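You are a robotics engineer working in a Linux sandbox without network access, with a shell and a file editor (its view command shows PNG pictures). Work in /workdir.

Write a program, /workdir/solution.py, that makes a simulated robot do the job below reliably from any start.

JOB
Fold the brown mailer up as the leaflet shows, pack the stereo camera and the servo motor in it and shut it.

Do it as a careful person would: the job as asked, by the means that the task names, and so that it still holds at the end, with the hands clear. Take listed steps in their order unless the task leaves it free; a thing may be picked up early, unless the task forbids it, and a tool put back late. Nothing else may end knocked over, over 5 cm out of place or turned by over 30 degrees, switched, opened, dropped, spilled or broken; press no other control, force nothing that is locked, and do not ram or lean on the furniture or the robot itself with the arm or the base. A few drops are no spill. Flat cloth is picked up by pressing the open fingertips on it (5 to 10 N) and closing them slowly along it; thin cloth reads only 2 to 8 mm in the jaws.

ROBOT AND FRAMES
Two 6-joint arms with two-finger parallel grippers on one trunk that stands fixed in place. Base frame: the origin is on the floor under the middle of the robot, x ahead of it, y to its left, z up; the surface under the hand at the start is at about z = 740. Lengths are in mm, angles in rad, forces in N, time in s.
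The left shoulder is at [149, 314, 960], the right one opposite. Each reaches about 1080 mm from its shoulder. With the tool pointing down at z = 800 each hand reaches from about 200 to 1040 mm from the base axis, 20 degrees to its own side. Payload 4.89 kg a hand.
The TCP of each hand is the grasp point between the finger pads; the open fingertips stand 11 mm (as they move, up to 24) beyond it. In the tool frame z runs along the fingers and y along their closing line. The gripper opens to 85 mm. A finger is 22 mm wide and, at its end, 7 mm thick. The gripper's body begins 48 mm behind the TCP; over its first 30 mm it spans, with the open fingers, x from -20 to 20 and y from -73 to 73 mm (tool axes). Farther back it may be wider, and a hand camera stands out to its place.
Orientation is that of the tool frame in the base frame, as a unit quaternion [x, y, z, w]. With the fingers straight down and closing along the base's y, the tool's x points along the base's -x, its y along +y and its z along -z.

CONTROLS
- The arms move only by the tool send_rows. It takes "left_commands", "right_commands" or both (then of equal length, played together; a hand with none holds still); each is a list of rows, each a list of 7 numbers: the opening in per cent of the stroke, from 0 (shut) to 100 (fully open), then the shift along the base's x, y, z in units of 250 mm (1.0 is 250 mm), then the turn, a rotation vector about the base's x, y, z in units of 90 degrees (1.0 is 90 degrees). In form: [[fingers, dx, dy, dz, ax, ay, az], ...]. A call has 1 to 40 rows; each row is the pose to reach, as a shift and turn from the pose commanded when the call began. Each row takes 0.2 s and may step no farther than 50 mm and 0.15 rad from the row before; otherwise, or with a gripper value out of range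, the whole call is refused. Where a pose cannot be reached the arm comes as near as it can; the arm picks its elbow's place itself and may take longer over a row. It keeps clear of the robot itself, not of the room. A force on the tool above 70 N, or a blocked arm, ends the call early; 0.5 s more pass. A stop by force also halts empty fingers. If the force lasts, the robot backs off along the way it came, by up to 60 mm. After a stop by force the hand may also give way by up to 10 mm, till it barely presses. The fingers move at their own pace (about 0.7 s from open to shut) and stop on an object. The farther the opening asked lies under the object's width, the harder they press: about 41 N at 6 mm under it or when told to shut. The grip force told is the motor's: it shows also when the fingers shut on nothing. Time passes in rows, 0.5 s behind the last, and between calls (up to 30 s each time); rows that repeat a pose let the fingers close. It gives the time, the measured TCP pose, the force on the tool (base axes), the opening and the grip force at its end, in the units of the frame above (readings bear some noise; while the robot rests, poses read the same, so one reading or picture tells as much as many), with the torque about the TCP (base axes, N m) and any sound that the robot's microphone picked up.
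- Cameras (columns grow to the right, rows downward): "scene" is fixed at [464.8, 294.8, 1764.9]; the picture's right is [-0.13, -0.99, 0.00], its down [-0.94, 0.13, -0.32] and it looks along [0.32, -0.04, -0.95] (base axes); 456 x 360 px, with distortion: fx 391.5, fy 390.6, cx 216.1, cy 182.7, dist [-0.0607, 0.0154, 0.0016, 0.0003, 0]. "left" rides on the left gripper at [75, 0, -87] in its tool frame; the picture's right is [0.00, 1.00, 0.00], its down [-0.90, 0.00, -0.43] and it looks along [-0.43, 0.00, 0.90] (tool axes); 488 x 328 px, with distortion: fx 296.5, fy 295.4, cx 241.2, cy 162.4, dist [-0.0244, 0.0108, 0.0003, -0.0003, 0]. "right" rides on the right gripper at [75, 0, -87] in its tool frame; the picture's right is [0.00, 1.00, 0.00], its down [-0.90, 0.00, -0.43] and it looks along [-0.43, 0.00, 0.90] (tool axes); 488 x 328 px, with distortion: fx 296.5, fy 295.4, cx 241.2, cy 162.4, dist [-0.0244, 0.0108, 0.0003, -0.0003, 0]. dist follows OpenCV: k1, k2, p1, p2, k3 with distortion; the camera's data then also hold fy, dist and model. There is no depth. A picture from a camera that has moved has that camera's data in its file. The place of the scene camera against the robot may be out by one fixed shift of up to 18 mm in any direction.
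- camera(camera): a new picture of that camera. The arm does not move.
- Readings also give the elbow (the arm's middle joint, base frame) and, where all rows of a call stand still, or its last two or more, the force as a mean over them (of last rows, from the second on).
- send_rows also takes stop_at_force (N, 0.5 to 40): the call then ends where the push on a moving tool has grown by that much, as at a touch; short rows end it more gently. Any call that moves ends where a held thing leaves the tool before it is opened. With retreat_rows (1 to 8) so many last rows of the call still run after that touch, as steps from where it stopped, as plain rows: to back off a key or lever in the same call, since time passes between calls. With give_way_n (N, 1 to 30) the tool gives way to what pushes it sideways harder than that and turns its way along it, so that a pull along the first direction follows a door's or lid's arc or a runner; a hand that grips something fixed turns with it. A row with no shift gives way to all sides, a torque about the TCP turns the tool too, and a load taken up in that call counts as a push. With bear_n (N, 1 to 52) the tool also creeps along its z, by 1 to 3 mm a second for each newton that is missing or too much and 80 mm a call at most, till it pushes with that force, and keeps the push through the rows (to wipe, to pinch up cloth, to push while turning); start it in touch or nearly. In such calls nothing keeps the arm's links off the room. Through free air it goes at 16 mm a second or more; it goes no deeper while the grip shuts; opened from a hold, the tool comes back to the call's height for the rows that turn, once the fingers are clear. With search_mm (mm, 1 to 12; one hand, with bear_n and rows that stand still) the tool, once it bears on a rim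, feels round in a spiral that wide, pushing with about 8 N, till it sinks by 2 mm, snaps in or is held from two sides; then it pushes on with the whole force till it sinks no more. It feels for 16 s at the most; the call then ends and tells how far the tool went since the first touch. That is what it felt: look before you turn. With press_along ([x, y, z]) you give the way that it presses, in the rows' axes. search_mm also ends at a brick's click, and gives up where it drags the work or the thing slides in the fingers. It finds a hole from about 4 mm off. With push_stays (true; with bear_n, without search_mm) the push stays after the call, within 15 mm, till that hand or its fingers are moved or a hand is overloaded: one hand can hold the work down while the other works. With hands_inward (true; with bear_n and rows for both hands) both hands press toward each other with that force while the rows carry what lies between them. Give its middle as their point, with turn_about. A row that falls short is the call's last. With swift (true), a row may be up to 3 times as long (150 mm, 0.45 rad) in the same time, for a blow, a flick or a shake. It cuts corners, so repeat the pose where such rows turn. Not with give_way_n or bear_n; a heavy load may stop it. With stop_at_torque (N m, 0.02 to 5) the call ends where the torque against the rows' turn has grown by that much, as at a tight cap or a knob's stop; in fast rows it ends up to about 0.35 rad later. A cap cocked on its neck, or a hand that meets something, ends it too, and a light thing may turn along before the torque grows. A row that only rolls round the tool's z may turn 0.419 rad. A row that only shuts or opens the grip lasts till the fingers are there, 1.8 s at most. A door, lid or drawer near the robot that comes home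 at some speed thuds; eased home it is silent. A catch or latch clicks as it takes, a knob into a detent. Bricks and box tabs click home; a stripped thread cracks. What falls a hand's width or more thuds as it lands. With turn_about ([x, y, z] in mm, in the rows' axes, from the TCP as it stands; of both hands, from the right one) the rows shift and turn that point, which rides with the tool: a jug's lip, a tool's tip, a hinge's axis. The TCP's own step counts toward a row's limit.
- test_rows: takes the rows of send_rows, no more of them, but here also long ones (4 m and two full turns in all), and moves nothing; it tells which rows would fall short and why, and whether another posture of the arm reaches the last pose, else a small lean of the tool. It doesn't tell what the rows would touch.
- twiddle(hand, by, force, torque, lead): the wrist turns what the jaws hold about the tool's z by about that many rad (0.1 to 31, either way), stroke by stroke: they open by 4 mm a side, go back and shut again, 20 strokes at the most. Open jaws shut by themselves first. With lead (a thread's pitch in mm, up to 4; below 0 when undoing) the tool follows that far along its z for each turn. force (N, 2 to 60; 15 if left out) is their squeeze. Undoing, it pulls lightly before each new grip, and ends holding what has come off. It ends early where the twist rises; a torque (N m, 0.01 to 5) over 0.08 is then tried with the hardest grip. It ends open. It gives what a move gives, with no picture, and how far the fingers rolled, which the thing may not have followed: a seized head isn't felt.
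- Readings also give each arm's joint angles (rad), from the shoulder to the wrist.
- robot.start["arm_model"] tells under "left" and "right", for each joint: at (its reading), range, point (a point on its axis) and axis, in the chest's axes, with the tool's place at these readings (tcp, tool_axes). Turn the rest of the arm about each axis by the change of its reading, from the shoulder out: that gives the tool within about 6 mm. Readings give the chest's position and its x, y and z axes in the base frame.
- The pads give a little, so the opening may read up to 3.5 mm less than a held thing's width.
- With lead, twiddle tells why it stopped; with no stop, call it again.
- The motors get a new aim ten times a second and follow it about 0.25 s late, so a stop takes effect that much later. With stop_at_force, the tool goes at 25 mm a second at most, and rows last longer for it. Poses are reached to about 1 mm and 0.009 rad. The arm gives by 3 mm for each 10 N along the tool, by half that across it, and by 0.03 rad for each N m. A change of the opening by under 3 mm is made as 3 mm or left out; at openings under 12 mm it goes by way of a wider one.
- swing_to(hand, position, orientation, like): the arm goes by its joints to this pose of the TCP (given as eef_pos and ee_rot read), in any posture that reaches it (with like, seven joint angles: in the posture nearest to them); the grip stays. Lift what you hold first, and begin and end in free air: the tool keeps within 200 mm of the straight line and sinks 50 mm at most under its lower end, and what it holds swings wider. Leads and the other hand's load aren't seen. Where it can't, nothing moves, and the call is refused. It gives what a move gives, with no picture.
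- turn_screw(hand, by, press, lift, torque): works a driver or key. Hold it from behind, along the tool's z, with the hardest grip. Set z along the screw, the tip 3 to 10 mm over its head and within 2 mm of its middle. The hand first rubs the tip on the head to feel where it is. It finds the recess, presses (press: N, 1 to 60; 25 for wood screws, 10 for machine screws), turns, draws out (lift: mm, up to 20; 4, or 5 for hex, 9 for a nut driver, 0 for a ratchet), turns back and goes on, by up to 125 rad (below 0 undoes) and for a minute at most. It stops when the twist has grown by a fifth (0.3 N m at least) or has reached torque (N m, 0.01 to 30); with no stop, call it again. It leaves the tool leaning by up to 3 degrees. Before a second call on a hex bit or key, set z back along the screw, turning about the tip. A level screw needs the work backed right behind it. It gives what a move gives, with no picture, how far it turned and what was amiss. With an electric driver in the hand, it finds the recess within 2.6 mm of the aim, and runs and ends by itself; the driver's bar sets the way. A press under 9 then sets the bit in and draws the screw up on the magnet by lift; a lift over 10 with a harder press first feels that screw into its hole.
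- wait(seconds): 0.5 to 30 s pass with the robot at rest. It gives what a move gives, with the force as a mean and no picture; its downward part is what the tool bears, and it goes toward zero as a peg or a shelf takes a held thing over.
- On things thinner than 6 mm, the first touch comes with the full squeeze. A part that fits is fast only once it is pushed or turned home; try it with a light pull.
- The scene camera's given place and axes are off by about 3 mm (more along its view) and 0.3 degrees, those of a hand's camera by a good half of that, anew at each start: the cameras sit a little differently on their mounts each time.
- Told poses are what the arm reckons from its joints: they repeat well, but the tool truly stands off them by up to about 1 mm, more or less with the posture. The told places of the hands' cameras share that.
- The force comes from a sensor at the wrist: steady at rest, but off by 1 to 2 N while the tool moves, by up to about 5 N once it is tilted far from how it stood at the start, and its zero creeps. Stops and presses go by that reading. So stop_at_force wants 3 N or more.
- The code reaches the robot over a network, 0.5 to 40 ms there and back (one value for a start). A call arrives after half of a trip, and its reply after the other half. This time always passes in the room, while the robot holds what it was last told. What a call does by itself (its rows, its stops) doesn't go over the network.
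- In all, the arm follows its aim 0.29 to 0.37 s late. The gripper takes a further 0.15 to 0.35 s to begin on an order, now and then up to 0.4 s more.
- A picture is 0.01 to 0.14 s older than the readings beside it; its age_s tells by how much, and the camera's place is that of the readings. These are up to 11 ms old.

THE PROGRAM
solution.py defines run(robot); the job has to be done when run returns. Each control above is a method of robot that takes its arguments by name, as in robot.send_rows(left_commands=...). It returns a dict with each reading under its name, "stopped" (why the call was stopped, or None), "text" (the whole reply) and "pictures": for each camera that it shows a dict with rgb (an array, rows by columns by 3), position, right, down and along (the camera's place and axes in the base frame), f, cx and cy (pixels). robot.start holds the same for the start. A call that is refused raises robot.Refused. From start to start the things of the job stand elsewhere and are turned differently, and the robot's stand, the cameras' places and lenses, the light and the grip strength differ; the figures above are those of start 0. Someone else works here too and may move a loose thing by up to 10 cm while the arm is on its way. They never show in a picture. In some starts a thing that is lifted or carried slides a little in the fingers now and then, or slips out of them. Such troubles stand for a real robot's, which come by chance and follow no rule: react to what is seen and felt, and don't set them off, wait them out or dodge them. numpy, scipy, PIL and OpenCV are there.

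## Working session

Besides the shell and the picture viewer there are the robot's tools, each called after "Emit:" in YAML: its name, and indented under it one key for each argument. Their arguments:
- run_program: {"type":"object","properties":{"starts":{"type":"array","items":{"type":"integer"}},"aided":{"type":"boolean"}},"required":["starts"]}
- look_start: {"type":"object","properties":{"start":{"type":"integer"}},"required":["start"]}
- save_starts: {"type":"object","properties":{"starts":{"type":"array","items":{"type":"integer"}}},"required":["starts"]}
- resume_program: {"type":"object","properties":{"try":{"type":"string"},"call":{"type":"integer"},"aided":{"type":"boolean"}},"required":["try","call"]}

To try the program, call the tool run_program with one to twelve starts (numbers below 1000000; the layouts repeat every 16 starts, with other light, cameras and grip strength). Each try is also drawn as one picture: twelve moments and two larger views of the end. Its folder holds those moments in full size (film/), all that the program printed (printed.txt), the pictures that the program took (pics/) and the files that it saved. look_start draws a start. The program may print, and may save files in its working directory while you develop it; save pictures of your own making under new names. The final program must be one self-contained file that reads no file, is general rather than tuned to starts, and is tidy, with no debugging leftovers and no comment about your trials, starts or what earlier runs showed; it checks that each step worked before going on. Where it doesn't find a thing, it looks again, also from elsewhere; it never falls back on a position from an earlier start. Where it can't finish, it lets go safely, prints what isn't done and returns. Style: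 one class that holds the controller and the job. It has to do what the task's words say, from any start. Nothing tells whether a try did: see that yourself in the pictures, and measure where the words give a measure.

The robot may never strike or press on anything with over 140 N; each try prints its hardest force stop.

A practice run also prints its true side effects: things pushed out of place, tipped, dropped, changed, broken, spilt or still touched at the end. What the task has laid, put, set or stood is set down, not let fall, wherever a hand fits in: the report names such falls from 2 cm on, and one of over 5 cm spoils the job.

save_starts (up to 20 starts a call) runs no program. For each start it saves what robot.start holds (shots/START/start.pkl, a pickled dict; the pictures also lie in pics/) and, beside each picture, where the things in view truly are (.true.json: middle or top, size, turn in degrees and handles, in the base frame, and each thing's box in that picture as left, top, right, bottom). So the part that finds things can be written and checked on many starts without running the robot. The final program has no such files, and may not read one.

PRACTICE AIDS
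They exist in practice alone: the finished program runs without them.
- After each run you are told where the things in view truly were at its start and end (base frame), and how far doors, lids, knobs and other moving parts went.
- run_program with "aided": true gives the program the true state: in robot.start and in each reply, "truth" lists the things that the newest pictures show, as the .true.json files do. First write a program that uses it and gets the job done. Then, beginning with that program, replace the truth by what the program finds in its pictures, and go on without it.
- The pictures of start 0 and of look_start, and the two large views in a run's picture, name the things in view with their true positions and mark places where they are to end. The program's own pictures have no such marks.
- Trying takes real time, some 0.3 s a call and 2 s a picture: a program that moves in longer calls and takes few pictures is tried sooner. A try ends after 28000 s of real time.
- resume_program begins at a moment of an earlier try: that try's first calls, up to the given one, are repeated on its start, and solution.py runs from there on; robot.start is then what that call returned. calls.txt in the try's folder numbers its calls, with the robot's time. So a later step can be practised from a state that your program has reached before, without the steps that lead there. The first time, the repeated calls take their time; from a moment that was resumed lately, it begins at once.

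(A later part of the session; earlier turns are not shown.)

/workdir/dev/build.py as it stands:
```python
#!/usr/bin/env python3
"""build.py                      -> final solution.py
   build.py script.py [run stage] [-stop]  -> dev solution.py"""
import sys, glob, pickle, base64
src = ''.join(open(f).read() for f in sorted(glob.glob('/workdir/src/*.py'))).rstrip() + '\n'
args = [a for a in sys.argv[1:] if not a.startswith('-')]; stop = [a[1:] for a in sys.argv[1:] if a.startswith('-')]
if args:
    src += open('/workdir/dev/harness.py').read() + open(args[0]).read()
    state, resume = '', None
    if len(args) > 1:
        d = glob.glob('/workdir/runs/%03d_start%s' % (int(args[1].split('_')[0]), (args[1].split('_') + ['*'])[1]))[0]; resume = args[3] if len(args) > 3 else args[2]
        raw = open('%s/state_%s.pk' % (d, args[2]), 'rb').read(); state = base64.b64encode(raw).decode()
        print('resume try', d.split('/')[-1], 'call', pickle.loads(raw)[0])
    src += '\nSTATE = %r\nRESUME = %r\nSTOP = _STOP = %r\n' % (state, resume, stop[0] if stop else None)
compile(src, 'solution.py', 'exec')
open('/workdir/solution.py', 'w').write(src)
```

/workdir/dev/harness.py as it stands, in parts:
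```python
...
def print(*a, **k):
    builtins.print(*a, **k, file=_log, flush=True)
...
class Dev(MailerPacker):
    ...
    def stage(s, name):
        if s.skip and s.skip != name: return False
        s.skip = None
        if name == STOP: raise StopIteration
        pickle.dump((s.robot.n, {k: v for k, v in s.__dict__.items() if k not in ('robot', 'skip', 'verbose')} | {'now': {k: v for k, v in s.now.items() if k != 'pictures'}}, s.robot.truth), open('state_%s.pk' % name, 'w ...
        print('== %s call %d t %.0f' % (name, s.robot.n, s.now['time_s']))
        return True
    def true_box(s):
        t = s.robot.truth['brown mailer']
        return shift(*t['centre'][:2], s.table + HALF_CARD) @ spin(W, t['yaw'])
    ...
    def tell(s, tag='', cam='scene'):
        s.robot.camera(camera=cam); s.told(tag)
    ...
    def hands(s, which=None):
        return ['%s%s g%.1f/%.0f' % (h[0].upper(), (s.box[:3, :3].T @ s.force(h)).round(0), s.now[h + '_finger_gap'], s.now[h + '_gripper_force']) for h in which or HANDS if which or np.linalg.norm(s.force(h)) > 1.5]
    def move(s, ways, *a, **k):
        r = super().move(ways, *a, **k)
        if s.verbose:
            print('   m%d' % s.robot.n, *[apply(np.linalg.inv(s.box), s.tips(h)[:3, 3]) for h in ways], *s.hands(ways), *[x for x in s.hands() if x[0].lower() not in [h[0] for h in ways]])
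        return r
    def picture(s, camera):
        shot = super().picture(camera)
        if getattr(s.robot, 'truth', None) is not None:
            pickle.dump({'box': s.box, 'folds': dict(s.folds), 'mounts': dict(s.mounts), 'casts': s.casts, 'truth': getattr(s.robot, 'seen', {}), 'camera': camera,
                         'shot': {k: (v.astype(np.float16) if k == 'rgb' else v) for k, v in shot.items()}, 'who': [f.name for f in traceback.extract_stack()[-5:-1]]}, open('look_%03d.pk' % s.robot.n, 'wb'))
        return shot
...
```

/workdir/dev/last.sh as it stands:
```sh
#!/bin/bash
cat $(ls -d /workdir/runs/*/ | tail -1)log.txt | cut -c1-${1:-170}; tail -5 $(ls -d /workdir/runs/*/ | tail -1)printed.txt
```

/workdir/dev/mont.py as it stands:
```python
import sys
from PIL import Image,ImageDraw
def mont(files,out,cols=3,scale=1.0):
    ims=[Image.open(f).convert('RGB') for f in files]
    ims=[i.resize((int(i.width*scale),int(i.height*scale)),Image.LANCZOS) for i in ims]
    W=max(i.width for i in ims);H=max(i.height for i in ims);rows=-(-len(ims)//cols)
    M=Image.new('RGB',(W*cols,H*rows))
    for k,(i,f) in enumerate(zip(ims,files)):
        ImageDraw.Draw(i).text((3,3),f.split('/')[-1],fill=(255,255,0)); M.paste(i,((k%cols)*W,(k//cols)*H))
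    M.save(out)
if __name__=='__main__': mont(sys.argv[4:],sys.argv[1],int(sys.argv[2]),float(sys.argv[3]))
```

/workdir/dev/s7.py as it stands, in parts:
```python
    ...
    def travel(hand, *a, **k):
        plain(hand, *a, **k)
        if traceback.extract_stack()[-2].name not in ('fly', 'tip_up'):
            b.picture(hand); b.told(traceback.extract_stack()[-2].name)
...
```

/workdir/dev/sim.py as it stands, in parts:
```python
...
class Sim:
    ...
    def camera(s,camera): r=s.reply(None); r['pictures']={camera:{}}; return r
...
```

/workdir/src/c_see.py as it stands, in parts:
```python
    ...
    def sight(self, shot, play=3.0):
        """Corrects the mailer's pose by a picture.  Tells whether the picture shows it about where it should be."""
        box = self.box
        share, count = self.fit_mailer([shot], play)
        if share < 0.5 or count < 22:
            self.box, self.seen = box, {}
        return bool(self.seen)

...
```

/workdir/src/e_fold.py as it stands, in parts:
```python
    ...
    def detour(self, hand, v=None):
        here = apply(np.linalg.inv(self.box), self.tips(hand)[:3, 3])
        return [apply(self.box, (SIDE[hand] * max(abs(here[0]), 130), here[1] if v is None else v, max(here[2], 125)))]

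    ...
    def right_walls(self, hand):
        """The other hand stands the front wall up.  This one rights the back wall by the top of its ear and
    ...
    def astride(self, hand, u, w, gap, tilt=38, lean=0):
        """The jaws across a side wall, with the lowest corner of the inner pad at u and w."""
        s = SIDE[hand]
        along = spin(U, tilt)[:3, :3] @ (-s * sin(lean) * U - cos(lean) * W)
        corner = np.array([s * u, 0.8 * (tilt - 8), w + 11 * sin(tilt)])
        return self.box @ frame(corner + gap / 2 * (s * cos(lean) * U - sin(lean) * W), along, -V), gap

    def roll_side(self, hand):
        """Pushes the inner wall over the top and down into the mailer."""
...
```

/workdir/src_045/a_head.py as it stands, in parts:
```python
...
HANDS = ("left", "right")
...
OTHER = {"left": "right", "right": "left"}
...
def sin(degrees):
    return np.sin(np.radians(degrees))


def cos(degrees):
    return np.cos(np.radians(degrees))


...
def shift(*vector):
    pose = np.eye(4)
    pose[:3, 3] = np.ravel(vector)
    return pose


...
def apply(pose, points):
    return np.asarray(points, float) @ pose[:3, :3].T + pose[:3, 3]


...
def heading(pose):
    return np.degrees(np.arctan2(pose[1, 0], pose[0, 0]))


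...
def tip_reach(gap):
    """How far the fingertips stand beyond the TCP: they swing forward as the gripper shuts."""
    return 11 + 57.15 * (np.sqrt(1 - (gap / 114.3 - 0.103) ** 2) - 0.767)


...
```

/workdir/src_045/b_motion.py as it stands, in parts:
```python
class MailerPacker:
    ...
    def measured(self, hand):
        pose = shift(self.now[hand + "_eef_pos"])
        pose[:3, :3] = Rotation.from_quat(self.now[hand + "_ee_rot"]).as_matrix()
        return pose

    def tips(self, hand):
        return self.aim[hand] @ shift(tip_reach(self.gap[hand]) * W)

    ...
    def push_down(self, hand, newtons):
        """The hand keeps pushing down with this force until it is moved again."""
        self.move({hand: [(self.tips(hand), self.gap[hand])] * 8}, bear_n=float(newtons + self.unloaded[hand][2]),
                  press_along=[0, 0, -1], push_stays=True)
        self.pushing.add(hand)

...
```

```bash
cd /workdir && for s in 3 4 6 8 11 13; do echo "--- $s"; awk '/== lock_right/,/== pack_camera/' runs/046_start$s/log.txt | cut -c1-220; done; echo; awk '/== lock_right/,/== pack_camera/' runs/045_start0/log.txt | cut -c1-220
```

```text
--- 3
== lock_right call 162 t 420
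  fit165 right_walls l 0.78/85 moved [ 2.4 -0.1 -0.1] err [ 2.7 -1.1 -0.7]  |lbe75 rbe76 rfe85
  fit172 roll_side r 0.72/160 moved [-1.7  1.  -0.1] err [ 0.  -0.   0.2]  |lbe85 lfe87 lo27
FAILED RuntimeError("the tabs of the right side wall aren't in their slots") call 181 lock_right:1284/seat_tabs:997
  T fail lbe86 lfe86 li27 lo34 rbe89 rfe89 ri110 ro89 rt64 | d [1. 0.] -0 z742 tilt0  L[-0. -1. 25.] g14.8/1 R[-2. -1. -0.] g21.3/1
--- 4
== lock_right call 163 t 412
  fit166 right_walls l 0.91/107 moved [1.6 0.8 0. ] err [ 3.7 -1.2  0.3]  |lbe75 rbe75 rfe84
  fit173 roll_side r 0.76/153 moved [-1.1  0.4 -0.5] err [ 0.5 -0.8 -0.1] l0/-4 |lbe87 lfe87
FAILED RuntimeError("the tabs of the right side wall aren't in their slots") call 182 lock_right:1284/seat_tabs:997
  T fail lbe86 lfe86 li25 lo33 rbe89 rfe89 ri111 ro89 rt63 | d [0.5 0.8] 0 z742 tilt1  L[ 0.  1. 24.] g14.8/1
--- 6
== lock_right call 243 t 604
  fit246 right_walls l 0.87/102 moved [ 0.6 -0.1  1.5] err [ 2.3 -0.5  0.3]  |lbe75 rbe75 rfe82
  fit253 roll_side r 0.68/135 moved [-2.3  0.3  0.4] err [-0.  -0.3 -0.3] l0/-6 lo38/28 |lbe87 lfe85 lo28
   [259] heard: click, click
== lock_left call 261 t 659
  fit264 roll_side l 0.65/159 moved [0.9 1.  0.2] err [ 1.9  0.7 -0.2] ro45/89 rt0/91 |rbe89 rfe89 ri89 ro89 rt91
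   [270] heard: click, click
== pack_camera call 276 t 705
--- 8
== lock_right call 173 t 431
  fit176 right_walls l 0.96/117 moved [1.1 1.4 1.5] err [ 2.5 -0.   0.3]  |lbe74 rbe75 rfe82
  fit183 roll_side r 0.71/132 moved [-1.5 -0.4  0.2] err [ 1.  -0.4  0.6] l-1/-5 |lbe85 lfe84 lo19
   [189] heard: click, click
== lock_left call 191 t 484
  fit194 roll_side l 0.68/165 moved [ 0.5  2.  -0. ] err [1.5 0.6 0.5] rt0/93 |rbe89 rfe89 ri87 ro89 rt93
   [198] heard: click, click
== pack_camera call 204 t 520
--- 11
== lock_right call 192 t 450
  fit195 right_walls l 0.84/92 moved [-0.1  0.4  1.3] err [ 0.5 -0.8  0.2]  |lbe75 rbe75 rfe82
  fit202 roll_side r 0.64/119 moved [-2.9  0.8  0.6] err [-2.4 -0.1  0.8] l0/-5 |lbe87 lfe85 lo29
   [204] stopped in row 19 (right hand): the held thing left the tool; the commanded pose is now the measured one
   [209] heard: click, click
== lock_left call 211 t 504
  fit214 roll_side l 0.66/147 moved [0.6 0.3 0.2] err [1.2 0.2 0.1] rt0/92 |rbe89 rfe89 ri87 ro89 rt92
   [220] heard: click, click
== pack_camera call 226 t 548
--- 13
== lock_right call 171 t 423
  fit174 right_walls l 0.75/77 moved [1.7 1.7 0.5] err [ 1.1  0.7 -0.3] li22/27 |lbe75 rbe75 rfe82
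  fit181 roll_side r 0.66/134 moved [-1.7 -0.   1. ] err [-1.5 -0.3 -0.3] l-1/-6 |lbe84 lfe82 lo14
   [187] heard: click, click
== lock_left call 189 t 476
  fit192 roll_side l 0.48/109 moved [-1.3  2.1 -0.2] err [-0.8  0.7 -0.4] rt0/93 |rbe89 rfe89 ri87 ro89 rt93
   [199] stopped in row 5 (left hand): the held thing left the tool; the commanded pose is now the measured one
   [202] stopped in row 7 (left hand): the held thing left the tool; the commanded pose is now the measured one
FAILED RuntimeError("the tabs of the left side wall aren't in their slots") call 203 lock_left:1289/seat_tabs:997
  T fail lbe76 lfe76 li34 lo12 rbe89 rfe89 ri87 ro89 rt92 | d [-0.5  0.3] 0 z742 tilt0  R[0. 1. 5.] g9.6/31

== lock_right call 161 t 408
  fit164 right_walls l 0.86/97 moved [-1.   2.3  0.2] err [0.6 0.3 0. ]  |lbe75 rbe76 rfe84
  fit171 roll_side r 0.74/159 moved [-0.2 -0.9 -1. ] err [0.4 0.5 0. ] f86/92 l0/-4 |lbe86 lfe87
   [180] heard: click, click
== lock_left call 181 t 474
  fit184 roll_side l 0.58/137 moved [-0.6  1.6  0.3] err [0.9 1.1 0.4] rt0/91 |rbe89 rfe89 ri89 ro89 rt91
   [188] heard: click, click
== pack_camera call 194 t 510
```

```bash
cd /workdir && cat > dev/s8.py <<'EOF'
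def note(b, hand, tag=''):
    t = {}
    for cam in (hand, OTHER[hand]):
        b.robot.camera(camera=cam); t.update(b.robot.seen)
    g = lambda n: t.get('brown mailer ' + n, {}).get('now', np.nan)
    o, p, i = g(hand + ' outer wall'), g(hand + ' wall top'), g(hand + ' inner wall')
    u = 88 + 59 * cos(o) + 7 * cos(o + p) + 59.5 * cos(o + p + i); w = 59 * sin(o) + 7 * sin(o + p) + 59.5 * sin(o + p + i)
    D = np.linalg.inv(b.box) @ b.true_box(); m = apply(np.linalg.inv(b.box), (b.measured(hand) @ shift(tip_reach(b.gap[hand]) * W))[:3, 3])
    m2 = apply(np.linalg.inv(b.box), (b.measured(OTHER[hand]) @ shift(tip_reach(b.gap[OTHER[hand]]) * W))[:3, 3])
    print('%s %d o%.1f t%.1f i%.1f tab %.1f %.1f f%.1f b%.1f' % (tag, b.robot.n, o, p, i, u, w, g('front wall'), g('back wall')), 'd', D[:2, 3], '%.0f' % heading(D), 'at', m, m2, *b.hands(HANDS))
def script(b):
    h = 'right'
    if b.stage('lock_right'):
        b.right_walls('left'); b.tell('', 'left'); b.roll_side(h); note(b, h, 'rolled')
        b.move({h: [b.astride(h, u, 15 - (u - 60) / 5, 87 - u) for u in (60, 63, 66, 69, 72, 75)]}); note(b, h, 'squeeze')
    if b.stage('seat'):
        b.move({'left': [(shift(5 * W) @ b.tips('left'), b.gap['left'])]}); note(b, h, 'lift')
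        b.move({'left': [(shift(3 * W) @ b.tips('left'), b.gap['left'])]}); note(b, h, 'lift')
        b.move({h: [b.astride(h, 85, 11, 0)] * 5}); note(b, h, 'pinch')
        b.move({h: [b.astride(h, 78, 11, 21)] * 3}); note(b, h, 'ease')
        for w in (10, 3, -3, -6, -9, -12, -15):
            b.move({h: [b.astride(h, 82.5, w, 21, 38, -5)]}, step=2); note(b, h, 'w%d' % w)
EOF
python3 dev/build.py dev/s8.py 46_4 lock_right
```

```text
resume try 046_start4 call 163
```

Emit:
resume_program:
  try: "046_start4"
  call: 163
  aided: true

```text
start 4: the program ran to its end; ended at 464 s after 50 calls; force stops 0; side effects: parts mailer left front ear is still touched; parts mailer left back ear is still touched; parts mailer right roll is still touched; picture: runs/049_start4/film.png
truly, at the start (base frame, mm): brown mailer middle [715.0, 139.0, 741.0], turned 159.0 degrees; stereo camera middle [1025.0, 136.0, 750.0], turned 119.0 degrees; brown mailer inside top [713.0, 135.0, 743.0], turned 159.0 degrees; servo motor middle [448.0, 20.0, 749.0], turned -177.0 degrees; brown mailer right front ear middle [643.0, 255.0, 741.0], turned to -0.0 degrees (shut 90.0, open 0.0); brown mailer front wall middle [745.0, 216.0, 741.0], turned to 0.0 degrees (shut 90.0, open 0.0); brown mailer tuck flap middle [626.0, -88.0, 741.0], turned to -0.0 degrees (shut 90.0, open 0.0); mailer leaflet middle [775.0, -251.0, 873.0], turned -179.0 degrees; brown mailer right outer wall middle [605.0, 182.0, 741.0], turned to -0.0 degrees (shut 90.0, open 0.0); brown mailer right wall top middle [574.0, 194.0, 741.0], turned to 0.0 degrees (shut 90.0, open 0.0); brown mailer right lid wing middle [562.0, 20.0, 741.0], turned to 0.0 degrees (shut 90.0, open 0.0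); brown mailer lid middle [654.0, -15.0, 741.0], turned to -0.0 degrees (shut 90.0, open 0.0); brown mailer right inner wall middle [544.0, 206.0, 741.0], turned to 0.0 degrees (shut 90.0, open 0.0); brown mailer left front ear middle [846.0, 176.0, 741.0], turned to -0.0 degrees (shut 90.0, open 0.0); brown mailer left lid wing middle [746.0, -51.0, 741.0], turned to 0.0 degrees (shut 90.0, open 0.0); brown mailer right back ear middle [584.0, 102.0, 741.0], turned to 0.0 degrees (shut 90.0, open 0.0)
truly, at the end (base frame, mm): brown mailer middle [419.0, 8.0, 741.0], turned -89.0 degrees; stereo camera middle [1025.0, 136.0, 750.0], turned 119.0 degrees; brown mailer inside top [423.0, 8.0, 743.0], turned -89.0 degrees; servo motor middle [240.0, -9.0, 749.0], turned 90.0 degrees; brown mailer right outer wall middle [420.0, -80.0, 771.0], turned to 89.7 degrees (shut 90.0, open 0.0); brown mailer right inner wall middle [420.0, -72.0, 774.0], turned to 106.3 degrees (shut 90.0, open 0.0); brown mailer right wall top middle [420.0, -77.0, 802.0], turned to 70.9 degrees (shut 90.0, open 0.0); brown mailer right front ear middle [390.0, -77.0, 769.0], turned to 89.5 degrees (shut 90.0, open 0.0); brown mailer left front ear middle [388.0, 94.0, 769.0], turned to 86.8 degrees (shut 90.0, open 0.0); brown mailer left back ear middle [448.0, 96.0, 770.0], turned to 85.4 degrees (shut 90.0, open 0.0); brown mailer left outer wall middle [417.0, 119.0, 761.0], turned to 41.3 degrees (shut 90.0, open 0.0); brown mailer left wall top middle [417.0, 144.0, 783.0], turned to 0.3 degrees (shut 90.0, open 0.0); brown mailer left inner wall middle [417.0, 157.0, 812.0], turned to 25.7 degrees (shut 90.0, open 0.0); brown mailer left lid wing middle [473.0, 108.0, 853.0], turned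 to -0.9 degrees (shut 90.0, open 0.0); brown mailer right lid wing middle [476.0, -89.0, 853.0], turned to -1.4 degrees (shut 90.0, open 0.0); brown mailer back wall middle [473.0, 9.0, 771.0], turned to 90.0 degrees (shut 90.0, open 0.0)
truly, parts that move: brown mailer right front ear turns from 90 (shut) to 0 (open) degrees: -0 at the start, -0 to 90.4 on the way, 89.5 at the end; brown mailer front wall turns from 90 (shut) to 0 (open) degrees: 0 at the start, 0 to 92.2 on the way, 92.2 at the end; brown mailer tuck flap turns from 90 (shut) to 0 (open) degrees: -0 at the start, -0 to -0 on the way, -0 at the end; brown mailer right outer wall turns from 90 (shut) to 0 (open) degrees: -0 at the start, -0 to 90.6 on the way, 89.7 at the end; brown mailer right wall top turns from 90 (shut) to 0 (open) degrees: 0 at the start, -0.5 to 70.9 on the way, 70.9 at the end; brown mailer right lid wing turns from 90 (shut) to 0 (open) degrees: 0 at the start, -3.9 to 0 on the way, -1.4 at the end; brown mailer lid turns from 90 (shut) to 0 (open) degrees: -0 at the start, -4.7 to -0 on the way, -4.7 at the end; brown mailer right inner wall turns from 90 (shut) to 0 (open) degrees: 0 at the start, 0 to 140.8 on the way, 106.3 at the end
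```

```bash
cd /workdir && dev/last.sh 260
```

```text
== lock_right call 163 t 412
  T  b92 f92 lbe92 lfe89 li25 lo42 l-4 rfe87 ri33 | d [-0.1  1. ] -0 z741 tilt0  L[-0. -0. 14.] g13.3/0
  fit173 roll_side r 0.73/154 moved [ 0.4  0.4 -0.5] err [ 0.5 -0.6 -0.1] l0/-4 |
rolled 177 o90.4 t9.7 i140.8 tab 57.4 13.9 fnan bnan d [-0.5  1.6] 0 at [73.9 24.3 23.4] [-82.6   3.   41.8] L[-1. -1. 15.] g13.7/0 R[-1. -1.  2.] g33.1/0
squeeze 180 o90.6 t40.0 i129.9 tab 73.0 5.6 fnan bnan d [-0.5  1.6] 0 at [80.5 24.4 21.5] [-82.5   3.   41.8] L[-1. -0. 15.] g13.7/0 R[-1. -1.  6.] g16.0/20
== seat call 180 t 449
lift 183 o90.5 t47.8 i125.5 tab 75.8 4.5 fnan bnan d [-0.5  1.6] 0 at [81.7 24.2 20.3] [-83.2   1.9  42.2] L[-1. -1.  5.] g12.7/0 R[ 2. -0.  4.] g13.7/8
lift 186 o90.5 t49.7 i124.3 tab 76.4 4.3 fnan bnan d [-0.5  1.6] 0 at [81.8 24.1 19.9] [-83.1   2.   43.8] L[-1.  1.  0.] g12.7/0 R[ 2. -0.  4.] g13.3/6
pinch 189 o90.5 t56.9 i122.5 tab 81.5 3.3 fnan bnan d [0.5 1.6] 0 at [84.7 23.9 19.4] [-82.8   1.9  44. ] L[1. 1. 2.] g12.7/0 R[-4. -1.  5.] g9.2/33
ease 192 o90.4 t50.7 i122.8 tab 75.8 4.2 fnan bnan d [2.5 1.6] 1 at [88.4 24.2 18. ] [-82.9   1.9  44.3] L[1. 1. 2.] g12.7/0 R[-1. -1. -0.] g21.2/1
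w10 195 o90.5 t52.2 i123.7 tab 78.2 3.9 fnan bnan d [5.5 1.6] 1 at [92.2 24.4 18.9] [-82.5   1.9  44.4] L[2. 0. 2.] g12.7/0 R[-2. -1. -0.] g21.2/2
w3 198 o90.5 t54.7 i122.0 tab 78.8 3.6 fnan bnan d [5.5 1.6] 1 at [92.5 24.  13.7] [-82.5   1.9  44.4] L[2. 1. 2.] g12.7/0 R[-0. -1.  8.] g21.2/1
w-3 201 o89.8 t69.7 i107.6 tab 78.6 2.0 fnan bnan d [5.5 1.6] 1 at [92.1 23.5 11.3] [-82.7   1.9  44.5] L[1. 2. 3.] g12.7/0 R[-2. -3. 20.] g21.2/0
w-6 204 o89.8 t69.8 i107.5 tab 78.6 2.0 fnan bnan d [5.5 1.6] 1 at [92.1 23.1 10.9] [-82.7   1.8  44.5] L[1. 1. 2.] g12.7/0 R[-1. -2. 26.] g21.2/0
w-9 207 o89.7 t70.6 i106.6 tab 78.5 1.9 fnan bnan d [5.5 1.6] 1 at [92.1 22.9 10.4] [-82.8   1.8  44.5] L[1. 1. 3.] g12.7/0 R[-0. -1. 34.] g20.8/0
w-12 210 o89.7 t70.7 i106.5 tab 78.5 1.9 fnan bnan d [5.5 1.6] 1 at [92.1 22.6 10. ] [-82.8   1.7  44.5] L[1. 1. 2.] g12.7/0 R[-0. -1. 40.] g20.8/0
w-15 213 o89.7 t70.9 i106.3 tab 78.5 1.9 fnan bnan d [5.5 1.6] 1 at [91.8 22.4  9.6] [-83.    1.7  44.6] L[1. 1. 2.] g12.7/0 R[ 1. -0. 48.] g20.8/0
== end call 213 t 464
```

```bash
cd /workdir && cat > dev/s8.py <<'EOF'
def note(b, hand, tag=''):
    t = {}
    for cam in (hand, OTHER[hand]):
        b.robot.camera(camera=cam); t.update(b.robot.seen)
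    g = lambda n: t.get('brown mailer ' + n, {}).get('now', np.nan)
    o, p, i = g(hand + ' outer wall'), g(hand + ' wall top'), g(hand + ' inner wall')
    u = 88 + 59 * cos(o) + 7 * cos(o + p) + 59.5 * cos(o + p + i); w = 59 * sin(o) + 7 * sin(o + p) + 59.5 * sin(o + p + i)
    D = np.linalg.inv(b.box) @ b.true_box(); m = apply(np.linalg.inv(b.box), (b.measured(hand) @ shift(tip_reach(b.gap[hand]) * W))[:3, 3])
    m2 = apply(np.linalg.inv(b.box), (b.measured(OTHER[hand]) @ shift(tip_reach(b.gap[OTHER[hand]]) * W))[:3, 3])
    print('%s %d o%.1f t%.1f i%.1f tab %.1f %.1f f%.1f b%.1f' % (tag, b.robot.n, o, p, i, u, w, g('front wall'), g('back wall')), 'd', D[:2, 3], '%.0f' % heading(D), 'at', m, m2, *b.hands(HANDS))
def script(b):
    h = 'right'
    if b.stage('lock_right'):
        b.right_walls('left'); note(b, h, 'walls')
        for gap in (17, 21):
            b.move({'left': [(b.tips('left'), gap)] * 8}, bear_n=float(15 + b.unloaded['left'][2]), press_along=[0, 0, -1], push_stays=True); b.pushing.add('left'); note(b, h, 'gap%d' % gap)
        b.roll_side(h); note(b, h, 'rolled')
        b.move({h: [b.astride(h, u, 15 - (u - 60) / 5, 87 - u) for u in (60, 63, 66, 69, 72, 75)]}); note(b, h, 'squeeze')
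    if b.stage('seat'):
        b.move({h: [b.astride(h, 85, 11, 0)] * 5}); note(b, h, 'pinch')
        b.move({h: [b.astride(h, 78, 11, 21)] * 3}); note(b, h, 'ease')
        for w in (10, 3, -1, -3, -6, -9, -12, -15):
            b.move({h: [b.astride(h, 82.5, w, 21, 38, -5)]}, step=2); note(b, h, 'w%d' % w)
            if b.clicks > 1: break
EOF
python3 dev/build.py dev/s8.py 46_4 lock_right
```

```text
resume try 046_start4 call 163
```

Emit:
resume_program:
  try: "046_start4"
  call: 163
  aided: true

```text
start 4: the program ran to its end; ended at 466 s after 54 calls; force stops 0; side effects: parts mailer left back ear is still touched; parts mailer right roll is still touched; parts mailer right inner is still touched; parts mailer left front ear is still touched; parts mailer left dust is still touched; picture: runs/050_start4/film.png
truly, at the start (base frame, mm): brown mailer middle [715.0, 139.0, 741.0], turned 159.0 degrees; stereo camera middle [1025.0, 136.0, 750.0], turned 119.0 degrees; brown mailer inside top [713.0, 135.0, 743.0], turned 159.0 degrees; servo motor middle [448.0, 20.0, 749.0], turned -177.0 degrees; brown mailer right front ear middle [643.0, 255.0, 741.0], turned to -0.0 degrees (shut 90.0, open 0.0); brown mailer front wall middle [745.0, 216.0, 741.0], turned to 0.0 degrees (shut 90.0, open 0.0); brown mailer tuck flap middle [626.0, -88.0, 741.0], turned to -0.0 degrees (shut 90.0, open 0.0); mailer leaflet middle [775.0, -251.0, 873.0], turned -179.0 degrees; brown mailer right outer wall middle [605.0, 182.0, 741.0], turned to -0.0 degrees (shut 90.0, open 0.0); brown mailer right wall top middle [574.0, 194.0, 741.0], turned to 0.0 degrees (shut 90.0, open 0.0); brown mailer right lid wing middle [562.0, 20.0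, 741.0], turned to 0.0 degrees (shut 90.0, open 0.0); brown mailer lid middle [654.0, -15.0, 741.0], turned to -0.0 degrees (shut 90.0, open 0.0); brown mailer right inner wall middle [544.0, 206.0, 741.0], turned to 0.0 degrees (shut 90.0, open 0.0); brown mailer left front ear middle [846.0, 176.0, 741.0], turned to -0.0 degrees (shut 90.0, open 0.0); brown mailer left lid wing middle [746.0, -51.0, 741.0], turned to 0.0 degrees (shut 90.0, open 0.0); brown mailer right back ear middle [584.0, 102.0, 741.0], turned to 0.0 degrees (shut 90.0, open 0.0)
truly, at the end (base frame, mm): brown mailer middle [419.0, 12.0, 741.0], turned -90.0 degrees; stereo camera middle [1025.0, 136.0, 750.0], turned 119.0 degrees; brown mailer inside top [423.0, 12.0, 743.0], turned -90.0 degrees; servo motor middle [240.0, -9.0, 749.0], turned 90.0 degrees; brown mailer right outer wall middle [419.0, -77.0, 771.0], turned to 89.8 degrees (shut 90.0, open 0.0); brown mailer right wall top middle [419.0, -73.0, 802.0], turned to 70.7 degrees (shut 90.0, open 0.0); brown mailer right front ear middle [389.0, -73.0, 769.0], turned to 89.5 degrees (shut 90.0, open 0.0); brown mailer left front ear middle [389.0, 98.0, 769.0], turned to 87.1 degrees (shut 90.0, open 0.0); brown mailer left back ear middle [448.0, 97.0, 769.0], turned to 89.9 degrees (shut 90.0, open 0.0); brown mailer left outer wall middle [419.0, 122.0, 761.0], turned to 41.9 degrees (shut 90.0, open 0.0); brown mailer left wall top middle [419.0, 147.0, 783.0], turned to 0.3 degrees (shut 90.0, open 0.0); brown mailer left inner wall middle [419.0, 160.0, 812.0], turned to 25.7 degrees (shut 90.0, open 0.0); brown mailer left lid wing middle [473.0, 110.0, 853.0], turned to -0.4 degrees (shut 90.0, open 0.0); brown mailer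 right lid wing middle [473.0, -87.0, 853.0], turned to -1.5 degrees (shut 90.0, open 0.0); brown mailer back wall middle [472.0, 12.0, 771.0], turned to 91.4 degrees (shut 90.0, open 0.0); brown mailer front wall middle [366.0, 12.0, 771.0], turned to 91.4 degrees (shut 90.0, open 0.0)
truly, parts that move: brown mailer right front ear turns from 90 (shut) to 0 (open) degrees: -0 at the start, -0 to 90.4 on the way, 89.5 at the end; brown mailer front wall turns from 90 (shut) to 0 (open) degrees: 0 at the start, 0 to 92.5 on the way, 91.4 at the end; brown mailer tuck flap turns from 90 (shut) to 0 (open) degrees: -0 at the start, -0 to -0 on the way, -0 at the end; brown mailer right outer wall turns from 90 (shut) to 0 (open) degrees: -0 at the start, -0 to 90.6 on the way, 89.8 at the end; brown mailer right wall top turns from 90 (shut) to 0 (open) degrees: 0 at the start, -0.5 to 70.7 on the way, 70.7 at the end; brown mailer right lid wing turns from 90 (shut) to 0 (open) degrees: 0 at the start, -3.5 to 0 on the way, -1.5 at the end; brown mailer lid turns from 90 (shut) to 0 (open) degrees: -0 at the start, -5.1 to -0 on the way, -4.9 at the end; brown mailer right inner wall turns from 90 (shut) to 0 (open) degrees: 0 at the start, 0 to 140.8 on the way, 108.4 at the end
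```

```bash
cd /workdir && dev/last.sh 260
```

```text
== lock_right call 163 t 412
walls 172 onan tnan i33.7 tab nan nan f92.1 b92.5 d [-0.1  1. ] -0 at [ 75.4 -53.9  96.7] [-82.2   3.7  41.4] L[-0. -0. 14.] g13.3/0 R[ 0.  0. -0.] g26.0/0
gap17 175 onan tnan i33.7 tab nan nan f92.3 b92.5 d [-0.1  1. ] -0 at [ 75.4 -54.2  96.8] [-82.2   4.   40.3] L[ 1.  1. 14.] g17.2/0 R[0. 0. 0.] g26.0/0
gap21 178 onan tnan i33.7 tab nan nan f92.5 b92.5 d [-0.1  1. ] -0 at [ 75.4 -54.2  96.8] [-82.2   3.5  38.8] L[ 1. -1. 15.] g22.4/0 R[0. 0. 0.] g26.0/0
  fit180 roll_side r 0.72/150 moved [ 0.3  0.4 -0.5] err [ 0.5 -0.6 -0.1] f88/92 l0/-4 |
rolled 184 o90.4 t9.8 i140.8 tab 57.5 13.8 fnan bnan d [-0.5  1.6] 0 at [73.5 23.9 22.9] [-82.8   2.5  37.4] L[-0.  0. 16.] g22.8/1 R[-1. -1.  2.] g32.8/1
squeeze 187 o90.6 t39.9 i130.0 tab 73.0 5.6 fnan bnan d [-0.5  1.6] 0 at [80.6 24.  21.3] [-82.9   2.5  37.5] L[-0.  0. 15.] g22.8/1 R[-2. -1.  6.] g16.0/21
== seat call 187 t 453
pinch 190 o90.5 t55.6 i123.7 tab 81.5 3.4 fnan bnan d [-0.5  1.6] 0 at [84.  23.9 19.3] [-82.9   2.5  37.5] L[ 0.  0. 16.] g22.8/1 R[-4. -3.  2.] g9.2/38
ease 193 o90.4 t53.1 i121.9 tab 77.2 3.9 fnan bnan d [0.5 1.6] 0 at [87.8 24.1 18.1] [-82.6   2.6  37.5] L[ 1.  1. 16.] g22.8/1 R[-1. -2. -0.] g21.2/1
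w10 196 o90.6 t54.6 i123.5 tab 80.3 3.5 fnan bnan d [1.5 1.6] 0 at [91.3 24.1 19. ] [-81.9   2.6  37.8] L[ 1.  0. 15.] g22.8/1 R[-6. -1. -1.] g21.6/3
w3 199 o90.5 t57.1 i121.7 tab 80.8 3.3 fnan bnan d [1.5 1.6] 0 at [91.4 24.3 13.7] [-81.8   2.6  37.8] L[ 1.  0. 15.] g22.8/1 R[-3. -1.  6.] g21.2/2
w-1 202 o90.5 t58.8 i120.4 tab 81.2 3.1 fnan bnan d [1.5 1.6] 0 at [91.4 23.9 12.8] [-81.8   2.6  37.8] L[ 1.  1. 15.] g22.8/1 R[-1. -1. 14.] g21.2/1
w-3 205 o90.1 t67.7 i111.9 tab 81.1 2.1 fnan bnan d [1.5 1.6] 0 at [91.6 23.3 11.7] [-81.8   2.6  37.8] L[ 1.  1. 15.] g22.8/1 R[-2. -1. 18.] g20.8/0
w-6 208 o90.0 t68.5 i110.9 tab 80.9 2.1 fnan bnan d [1.5 1.6] 0 at [91.3 23.1 11.3] [-81.8   2.6  37.8] L[ 1.  1. 15.] g22.8/0 R[ 0. -3. 26.] g20.8/0
w-9 211 o89.9 t69.3 i110.1 tab 80.8 2.0 fnan bnan d [1.5 1.6] 0 at [91.3 23.4 10.9] [-81.7   2.6  37.8] L[ 1.  1. 15.] g22.8/1 R[-3. -2. 32.] g20.8/0
w-12 214 o89.9 t70.0 i109.2 tab 80.6 1.9 fnan bnan d [1.5 1.6] 0 at [91.2 23.1 10.4] [-81.7   2.5  37.8] L[ 1.  1. 14.] g22.8/1 R[-2. -2. 40.] g21.2/1
w-15 217 o89.8 t70.7 i108.4 tab 80.5 1.8 fnan bnan d [1.5 1.6] 0 at [90.9 22.8 10. ] [-81.7   2.5  37.8] L[ 1.  1. 14.] g22.8/1 R[-2. -1. 46.] g21.2/0
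== end call 217 t 466
```

```bash
cd /workdir && ls runs/050_start4/pics | grep png | tr '\n' ' '; ls runs/050_start4/film
```

```text
209_right.png 210_left.png 212_right.png 213_left.png 216_right.png 217_left.png 219_right.png 222_right.png 223_left.png 225_right.png 226_left.png 228_right.png 229_left.png 231_right.png 232_left.png 235_right.png 236_left.png 238_right.png 239_left.png 241_right.png 242_left.png 244_right.png 245_left.png 247_right.png 248_left.png 250_right.png 251_left.png 253_right.png 254_left.png 256_right.png 257_left.png 00_411s.png
01_411s.png
02_434s.png
03_434s.png
04_434s.png
05_434s.png
06_458s.png
07_458s.png
08_458s.png
09_458s.png
10_466s.png
11_466s.png
```

```bash
cd /workdir && python3 dev/mont.py pics/m.png 2 1.6 runs/050_start4/pics/210_left.png runs/050_start4/pics/217_left.png runs/050_start4/pics/231_right.png runs/050_start4/pics/256_right.png
```

```text
(no output)
```

View /workdir/pics/m.png

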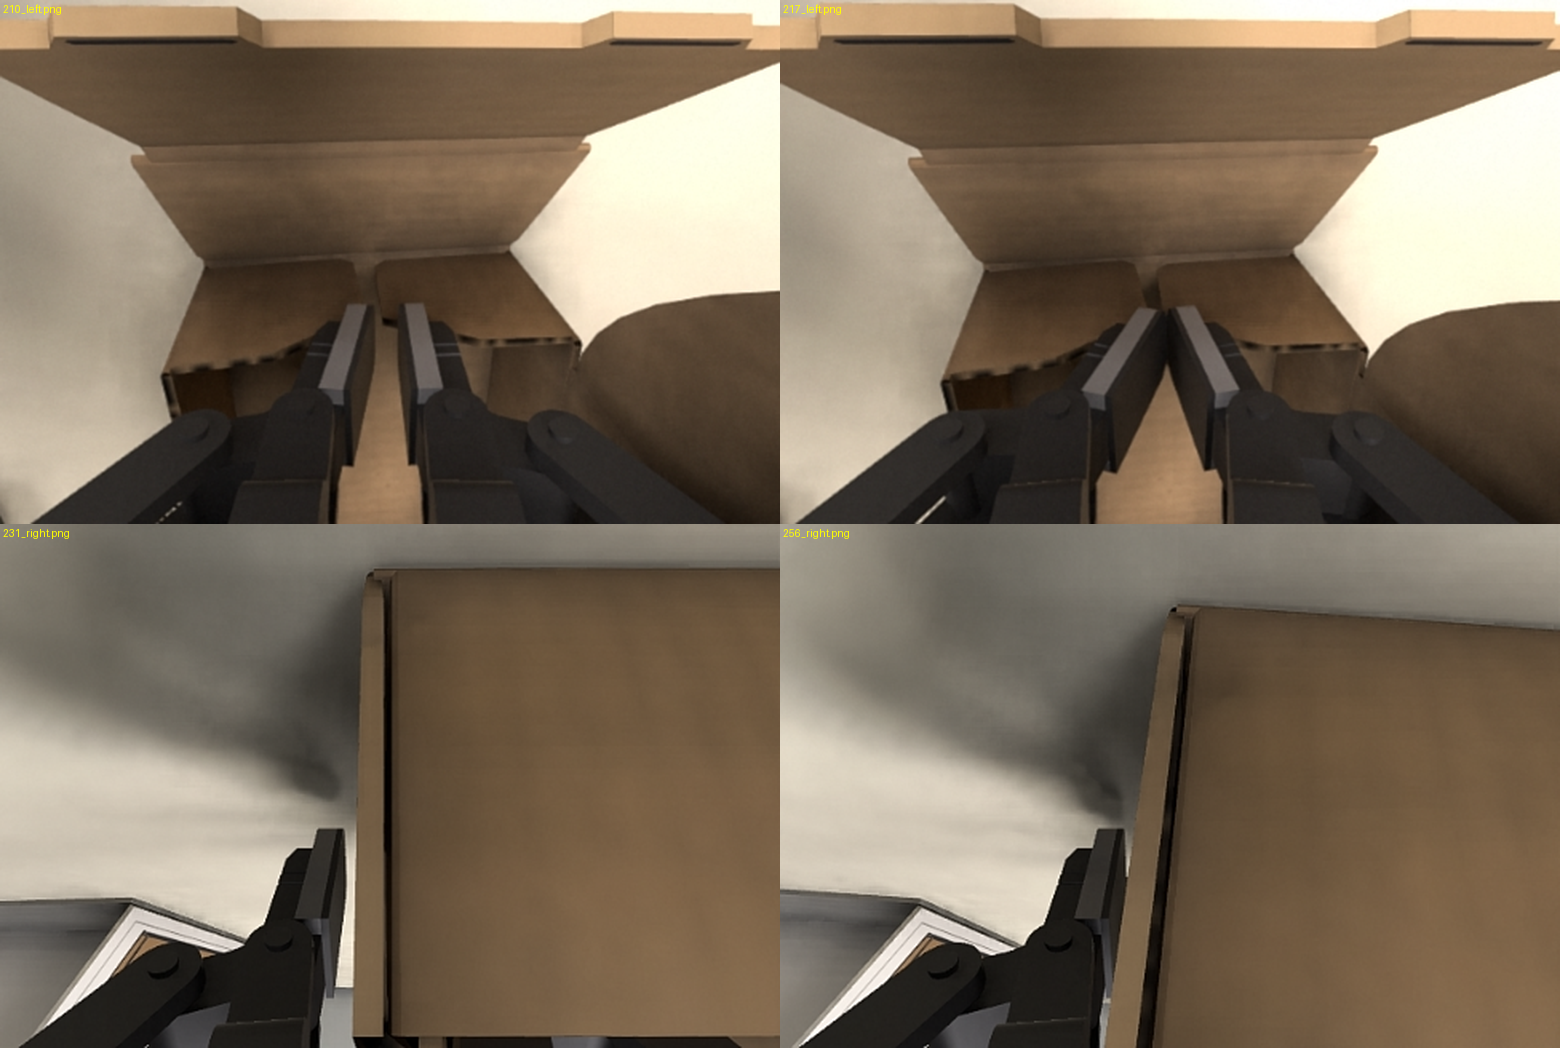

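```bash
cd /workdir && python3 - <<'EOF'
s = open('dev/s8.py').read()
s = s[:s.index('def script')] + '''def script(b):
    h = 'right'
    def lift(d): b.move({'left': [(shift(d * W) @ b.tips('left'), b.gap['left'])] * 2})
    if b.stage('lock_right'):
        b.right_walls('left'); note(b, h, 'walls')
        for d in (5, 2, 2, 2):
            lift(d); note(b, h, 'lift%d' % d)
        lift(-9); b.push_down('left', 15); note(b, h, 'again')
        b.travel(h, *b.astride(h, 216, 104, 0, 8, 45), b.detour(h))
        b.sight(b.picture(h), 2)
        b.move({h: [b.astride(h, u, w, gap, 8, lean) for u, w, gap, lean in (
            (216, 44, 0, 45), (190, 36, 0, 45), (160, 55, 0, 45), (130, 77, 0, 42), (88, 97, 0, 32), (66, 93, 0, 20), (56, 83, 20, 8), (54, 79, 38, 4))]}, step=8)
        note(b, h, 'over'); lift(9); note(b, h, 'eased')
        b.move({h: [b.astride(h, *place) for place in ((52, 75, 54, 10), (49, 55, 54, 20), (50, 43, 48, 27), (52, 29, 41, 34), (55, 20, 37), (58, 15, 33))]}, 5, 4)
        note(b, h, 'rolled')
        b.move({h: [b.astride(h, u, 15 - (u - 60) / 5, 87 - u) for u in (60, 63, 66, 69, 72, 75)]}); note(b, h, 'squeeze')
    if b.stage('seat'):
        b.move({h: [b.astride(h, 85, 11, 0)] * 5}); note(b, h, 'pinch')
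        b.move({h: [b.astride(h, 81.5, 11, 7)] * 5}); note(b, h, 'ease')
        for w in (6, 3, 0, -3, -6, -9, -12, -15):
            b.move({h: [b.astride(h, 81.5, w, 7)]}, step=2); note(b, h, 'w%d' % w)
            if b.clicks > 1: break
'''
open('dev/s8.py', 'w').write(s)
EOF
python3 dev/build.py dev/s8.py 46_4 lock_right
```

```text
resume try 046_start4 call 163
```

Emit:
resume_program:
  try: "046_start4"
  call: 163
  aided: true

```text
start 4: the program ran to its end; ended at 469 s after 63 calls; force stops 0; side effects: parts mailer left front ear is still touched; parts mailer left back ear is still touched; parts mailer right side is still touched; parts mailer right roll is still touched; parts mailer right inner is still touched; picture: runs/051_start4/film.png
truly, at the start (base frame, mm): brown mailer middle [715.0, 139.0, 741.0], turned 159.0 degrees; stereo camera middle [1025.0, 136.0, 750.0], turned 119.0 degrees; brown mailer inside top [713.0, 135.0, 743.0], turned 159.0 degrees; servo motor middle [448.0, 20.0, 749.0], turned -177.0 degrees; brown mailer right front ear middle [643.0, 255.0, 741.0], turned to -0.0 degrees (shut 90.0, open 0.0); brown mailer front wall middle [745.0, 216.0, 741.0], turned to 0.0 degrees (shut 90.0, open 0.0); brown mailer tuck flap middle [626.0, -88.0, 741.0], turned to -0.0 degrees (shut 90.0, open 0.0); mailer leaflet middle [775.0, -251.0, 873.0], turned -179.0 degrees; brown mailer right outer wall middle [605.0, 182.0, 741.0], turned to -0.0 degrees (shut 90.0, open 0.0); brown mailer right wall top middle [574.0, 194.0, 741.0], turned to 0.0 degrees (shut 90.0, open 0.0); brown mailer right lid wing middle [562.0, 20.0, 741.0], turned to 0.0 degrees (shut 90.0, open 0.0); brown mailer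 lid middle [654.0, -15.0, 741.0], turned to -0.0 degrees (shut 90.0, open 0.0); brown mailer right inner wall middle [544.0, 206.0, 741.0], turned to 0.0 degrees (shut 90.0, open 0.0); brown mailer left front ear middle [846.0, 176.0, 741.0], turned to -0.0 degrees (shut 90.0, open 0.0); brown mailer left lid wing middle [746.0, -51.0, 741.0], turned to 0.0 degrees (shut 90.0, open 0.0); brown mailer right back ear middle [584.0, 102.0, 741.0], turned to 0.0 degrees (shut 90.0, open 0.0)
truly, at the end (base frame, mm): brown mailer middle [420.0, 13.0, 741.0], turned -89.0 degrees; stereo camera middle [1025.0, 136.0, 750.0], turned 119.0 degrees; brown mailer inside top [424.0, 13.0, 743.0], turned -89.0 degrees; servo motor middle [240.0, -9.0, 749.0], turned 90.0 degrees; brown mailer right inner wall middle [421.0, -69.0, 772.0], turned to 98.7 degrees (shut 90.0, open 0.0); brown mailer right outer wall middle [421.0, -76.0, 771.0], turned to 89.6 degrees (shut 90.0, open 0.0); brown mailer right wall top middle [421.0, -72.0, 801.0], turned to 81.7 degrees (shut 90.0, open 0.0); brown mailer right front ear middle [389.0, -73.0, 770.0], turned to 89.5 degrees (shut 90.0, open 0.0); brown mailer left front ear middle [388.0, 99.0, 770.0], turned to 84.8 degrees (shut 90.0, open 0.0); brown mailer left back ear middle [452.0, 102.0, 771.0], turned to 79.5 degrees (shut 90.0, open 0.0); brown mailer left outer wall middle [419.0, 124.0, 760.0], turned to 38.2 degrees (shut 90.0, open 0.0); brown mailer left wall top middle [418.0, 150.0, 780.0], turned to 0.3 degrees (shut 90.0, open 0.0); brown mailer left inner wall middle [418.0, 165.0, 808.0], turned to 25.7 degrees (shut 90.0, open 0.0); brown mailer left lid wing middle [482.0, 112.0, 853.0], turned to -0.4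 degrees (shut 90.0, open 0.0); brown mailer back wall middle [476.0, 13.0, 771.0], turned to 85.6 degrees (shut 90.0, open 0.0); brown mailer right lid wing middle [484.0, -85.0, 853.0], turned to 0.0 degrees (shut 90.0, open 0.0)
truly, parts that move: brown mailer right front ear turns from 90 (shut) to 0 (open) degrees: -0 at the start, -0 to 90 on the way, 89.5 at the end; brown mailer front wall turns from 90 (shut) to 0 (open) degrees: 0 at the start, 0 to 92.5 on the way, 92.5 at the end; brown mailer tuck flap turns from 90 (shut) to 0 (open) degrees: -0 at the start, -0 to -0 on the way, -0 at the end; brown mailer right outer wall turns from 90 (shut) to 0 (open) degrees: -0 at the start, -0 to 90.5 on the way, 89.6 at the end; brown mailer right wall top turns from 90 (shut) to 0 (open) degrees: 0 at the start, -0.5 to 81.7 on the way, 81.7 at the end; brown mailer right lid wing turns from 90 (shut) to 0 (open) degrees: 0 at the start, 0 to 0 on the way, 0 at the end; brown mailer lid turns from 90 (shut) to 0 (open) degrees: -0 at the start, -4.7 to -0 on the way, -1 at the end; brown mailer right inner wall turns from 90 (shut) to 0 (open) degrees: 0 at the start, 0 to 138 on the way, 98.7 at the end
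```

```bash
cd /workdir && dev/last.sh 260
```

```text
== lock_right call 163 t 412
walls 172 onan tnan i33.7 tab nan nan f91.5 b92.6 d [-0.1  1. ] -0 at [ 75.4 -53.8  96.8] [-82.1   3.5  42.3] L[-0. -1. 14.] g13.7/0 R[ 0.  0. -1.] g26.0/0
lift5 175 onan tnan i33.7 tab nan nan f89.9 b91.6 d [-0.1  1. ] -0 at [ 75.4 -53.9  96.9] [-82.8   2.8  43.2] L[-1. -0.  6.] g12.7/0 R[ 0.  0. -0.] g26.0/0
lift2 178 onan tnan i33.7 tab nan nan f89.0 b90.5 d [-0.1  1. ] -0 at [ 75.4 -53.8  96.9] [-82.6   3.1  44.4] L[-1.  1.  4.] g12.7/0 R[ 0.  0. -0.] g26.0/0
lift2 181 onan t1.2 i33.7 tab nan nan f87.2 b85.8 d [-0.1 -0. ] -0 at [ 75.4 -53.8  96.9] [-82.9   3.   46.2] L[0. 1. 2.] g12.7/0 R[ 0.  0. -0.] g26.0/0
lift2 184 o35.9 t1.2 i33.6 tab 161.0 95.0 f85.5 b80.7 d [-0.1 -0. ] -0 at [ 75.4 -53.8  96.9] [-82.9   2.1  47.6] L[-1.  0.  1.] g12.7/0 R[-0.  0. -0.] g26.0/0
again 188 onan t1.2 i33.6 tab nan nan f92.5 b88.5 d [-0.1 -0. ] -0 at [ 75.4 -54.   96.9] [-82.3   3.1  40.5] L[-1. -1. 15.] g13.7/0 R[-0. -0. -0.] g26.0/0
  fit190 script r 0.78/158 moved [ 1.1 -0.8 -0.4] err [ 1.2 -0.8 -0.1]  |
over 193 o85.9 t10.3 i64.7 tab 35.2 85.3 fnan bnan d [-1.2  0.8] 0 at [72.7  0.2 80.6] [-82.9   3.   40.1] L[ 1. -0. 14.] g13.7/0 R[-1. -0.  2.] g38.0/1
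eased 196 o85.6 t10.3 i65.7 tab 35.3 84.6 fnan bnan d [-1.2  0.8] 0 at [72.7  0.1 80.1] [-84.    3.1  44.8] L[-1. -0.  4.] g12.7/0 R[-0.  0.  2.] g38.0/0
rolled 199 o90.2 t9.6 i138.0 tab 54.9 15.5 fnan b83.9 d [0.8 2.8] 1 at [73.6 23.9 26.1] [-84.    3.   45.1] L[-1. -0.  4.] g12.7/0 R[-2.  0. 12.] g33.5/1
squeeze 202 o90.5 t49.3 i125.3 tab 77.1 4.2 fnan bnan d [-2.2  3.8] 1 at [80.9 24.3 20.9] [-84.    3.   45.3] L[-0. -1.  5.] g12.7/0 R[-0. -0.  4.] g12.7/15
== seat call 202 t 457
pinch 205 o90.5 t57.3 i122.1 tab 81.5 3.2 fnan bnan d [-0.2  3.8] 1 at [84.2 23.4 19.9] [-83.9   3.5  45.3] L[0. 0. 5.] g12.7/0 R[-3. -1.  3.] g9.2/39
ease 208 o90.4 t59.7 i119.9 tab 81.5 3.0 fnan bnan d [-0.2  3.8] 1 at [84.9 23.6 19.5] [-83.9   2.9  45.1] L[-0.  1.  4.] g13.3/0 R[ 0. -3.  2.] g9.2/8
w6 211 o90.4 t60.5 i119.0 tab 81.4 2.9 fnan bnan d [-0.2  3.8] 1 at [84.6 24.  18.1] [-83.9   2.8  45.1] L[-0.  1.  4.] g13.3/0 R[ 2. -1. 12.] g9.2/11
w3 214 o90.4 t60.8 i118.8 tab 81.5 2.9 fnan bnan d [-0.2  3.8] 1 at [84.5 24.2 16.8] [-83.9   2.7  45.1] L[-0.  1.  4.] g13.3/0 R[ 2. -2. 16.] g9.6/11
w0 217 o90.4 t61.0 i118.6 tab 81.4 2.8 fnan b84.3 d [-0.2  3.8] 1 at [84.5 24.2 14.1] [-83.9   2.7  45. ] L[-0.  1.  4.] g13.3/0 R[ 2. -2. 17.] g9.6/11
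w-3 220 o90.2 t65.6 i114.3 tab 81.5 2.4 fnan b84.3 d [-0.2  3.8] 1 at [84.4 24.1 13.2] [-83.9   2.7  45. ] L[-0.  1.  3.] g13.3/0 R[ 3. -2. 24.] g9.6/11
w-6 223 o89.7 t77.2 i103.1 tab 81.5 1.1 fnan b84.3 d [-0.2  3.8] 1 at [84.8 24.1 11.7] [-84.    2.7  45. ] L[-0.  1.  4.] g13.3/0 R[ 2. -2. 27.] g9.6/12
   [224] heard: click, click
w-9 226 o89.6 t81.7 i98.7 tab 81.5 0.6 fnan b85.6 d [-0.2  3.8] 1 at [84.8 23.5 10.5] [-83.8   2.3  44.7] L[-0.  1.  2.] g12.7/0 R[ 3. -1. 31.] g9.6/13
== end call 226 t 469
```

```bash
cd /workdir && python3 - <<'EOF'
s = open('dev/s8.py').read()
s = s[:s.index('def script')] + '''def script(b):
    h = 'right'
    def lift(d): b.move({'left': [(shift(d * W) @ b.tips('left'), b.gap['left'])] * 2})
    if b.stage('lock_right'):
        b.right_walls('left'); note(b, h, 'walls')
        b.roll_side(h)
        b.move({h: [b.astride(h, u, 15 - (u - 60) / 5, 87 - u) for u in (60, 63, 66, 69, 72, 75)]}); note(b, h, 'squeeze')
    if b.stage('seat'):
        b.move({h: [b.astride(h, 85, 11, 0)] * 5}); note(b, h, 'pinch')
        b.move({h: [b.astride(h, 81.5, 11, 7)] * 5}); note(b, h, 'ease')
        for w in (0, -3, -6, -9, -12, -15, -18):
            b.move({h: [b.astride(h, 81.5, w, 7)]}, step=2); note(b, h, 'w%d' % w)
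        b.move({h: [b.astride(h, 81.5, 6, 7)]}, step=2); note(b, h, 'up')
        lift(40); b.tell('free'); note(b, h, 'free')
'''
open('dev/s8.py', 'w').write(s)
EOF
python3 dev/build.py dev/s8.py 46_4 lock_right
```

```text
resume try 046_start4 call 163
```

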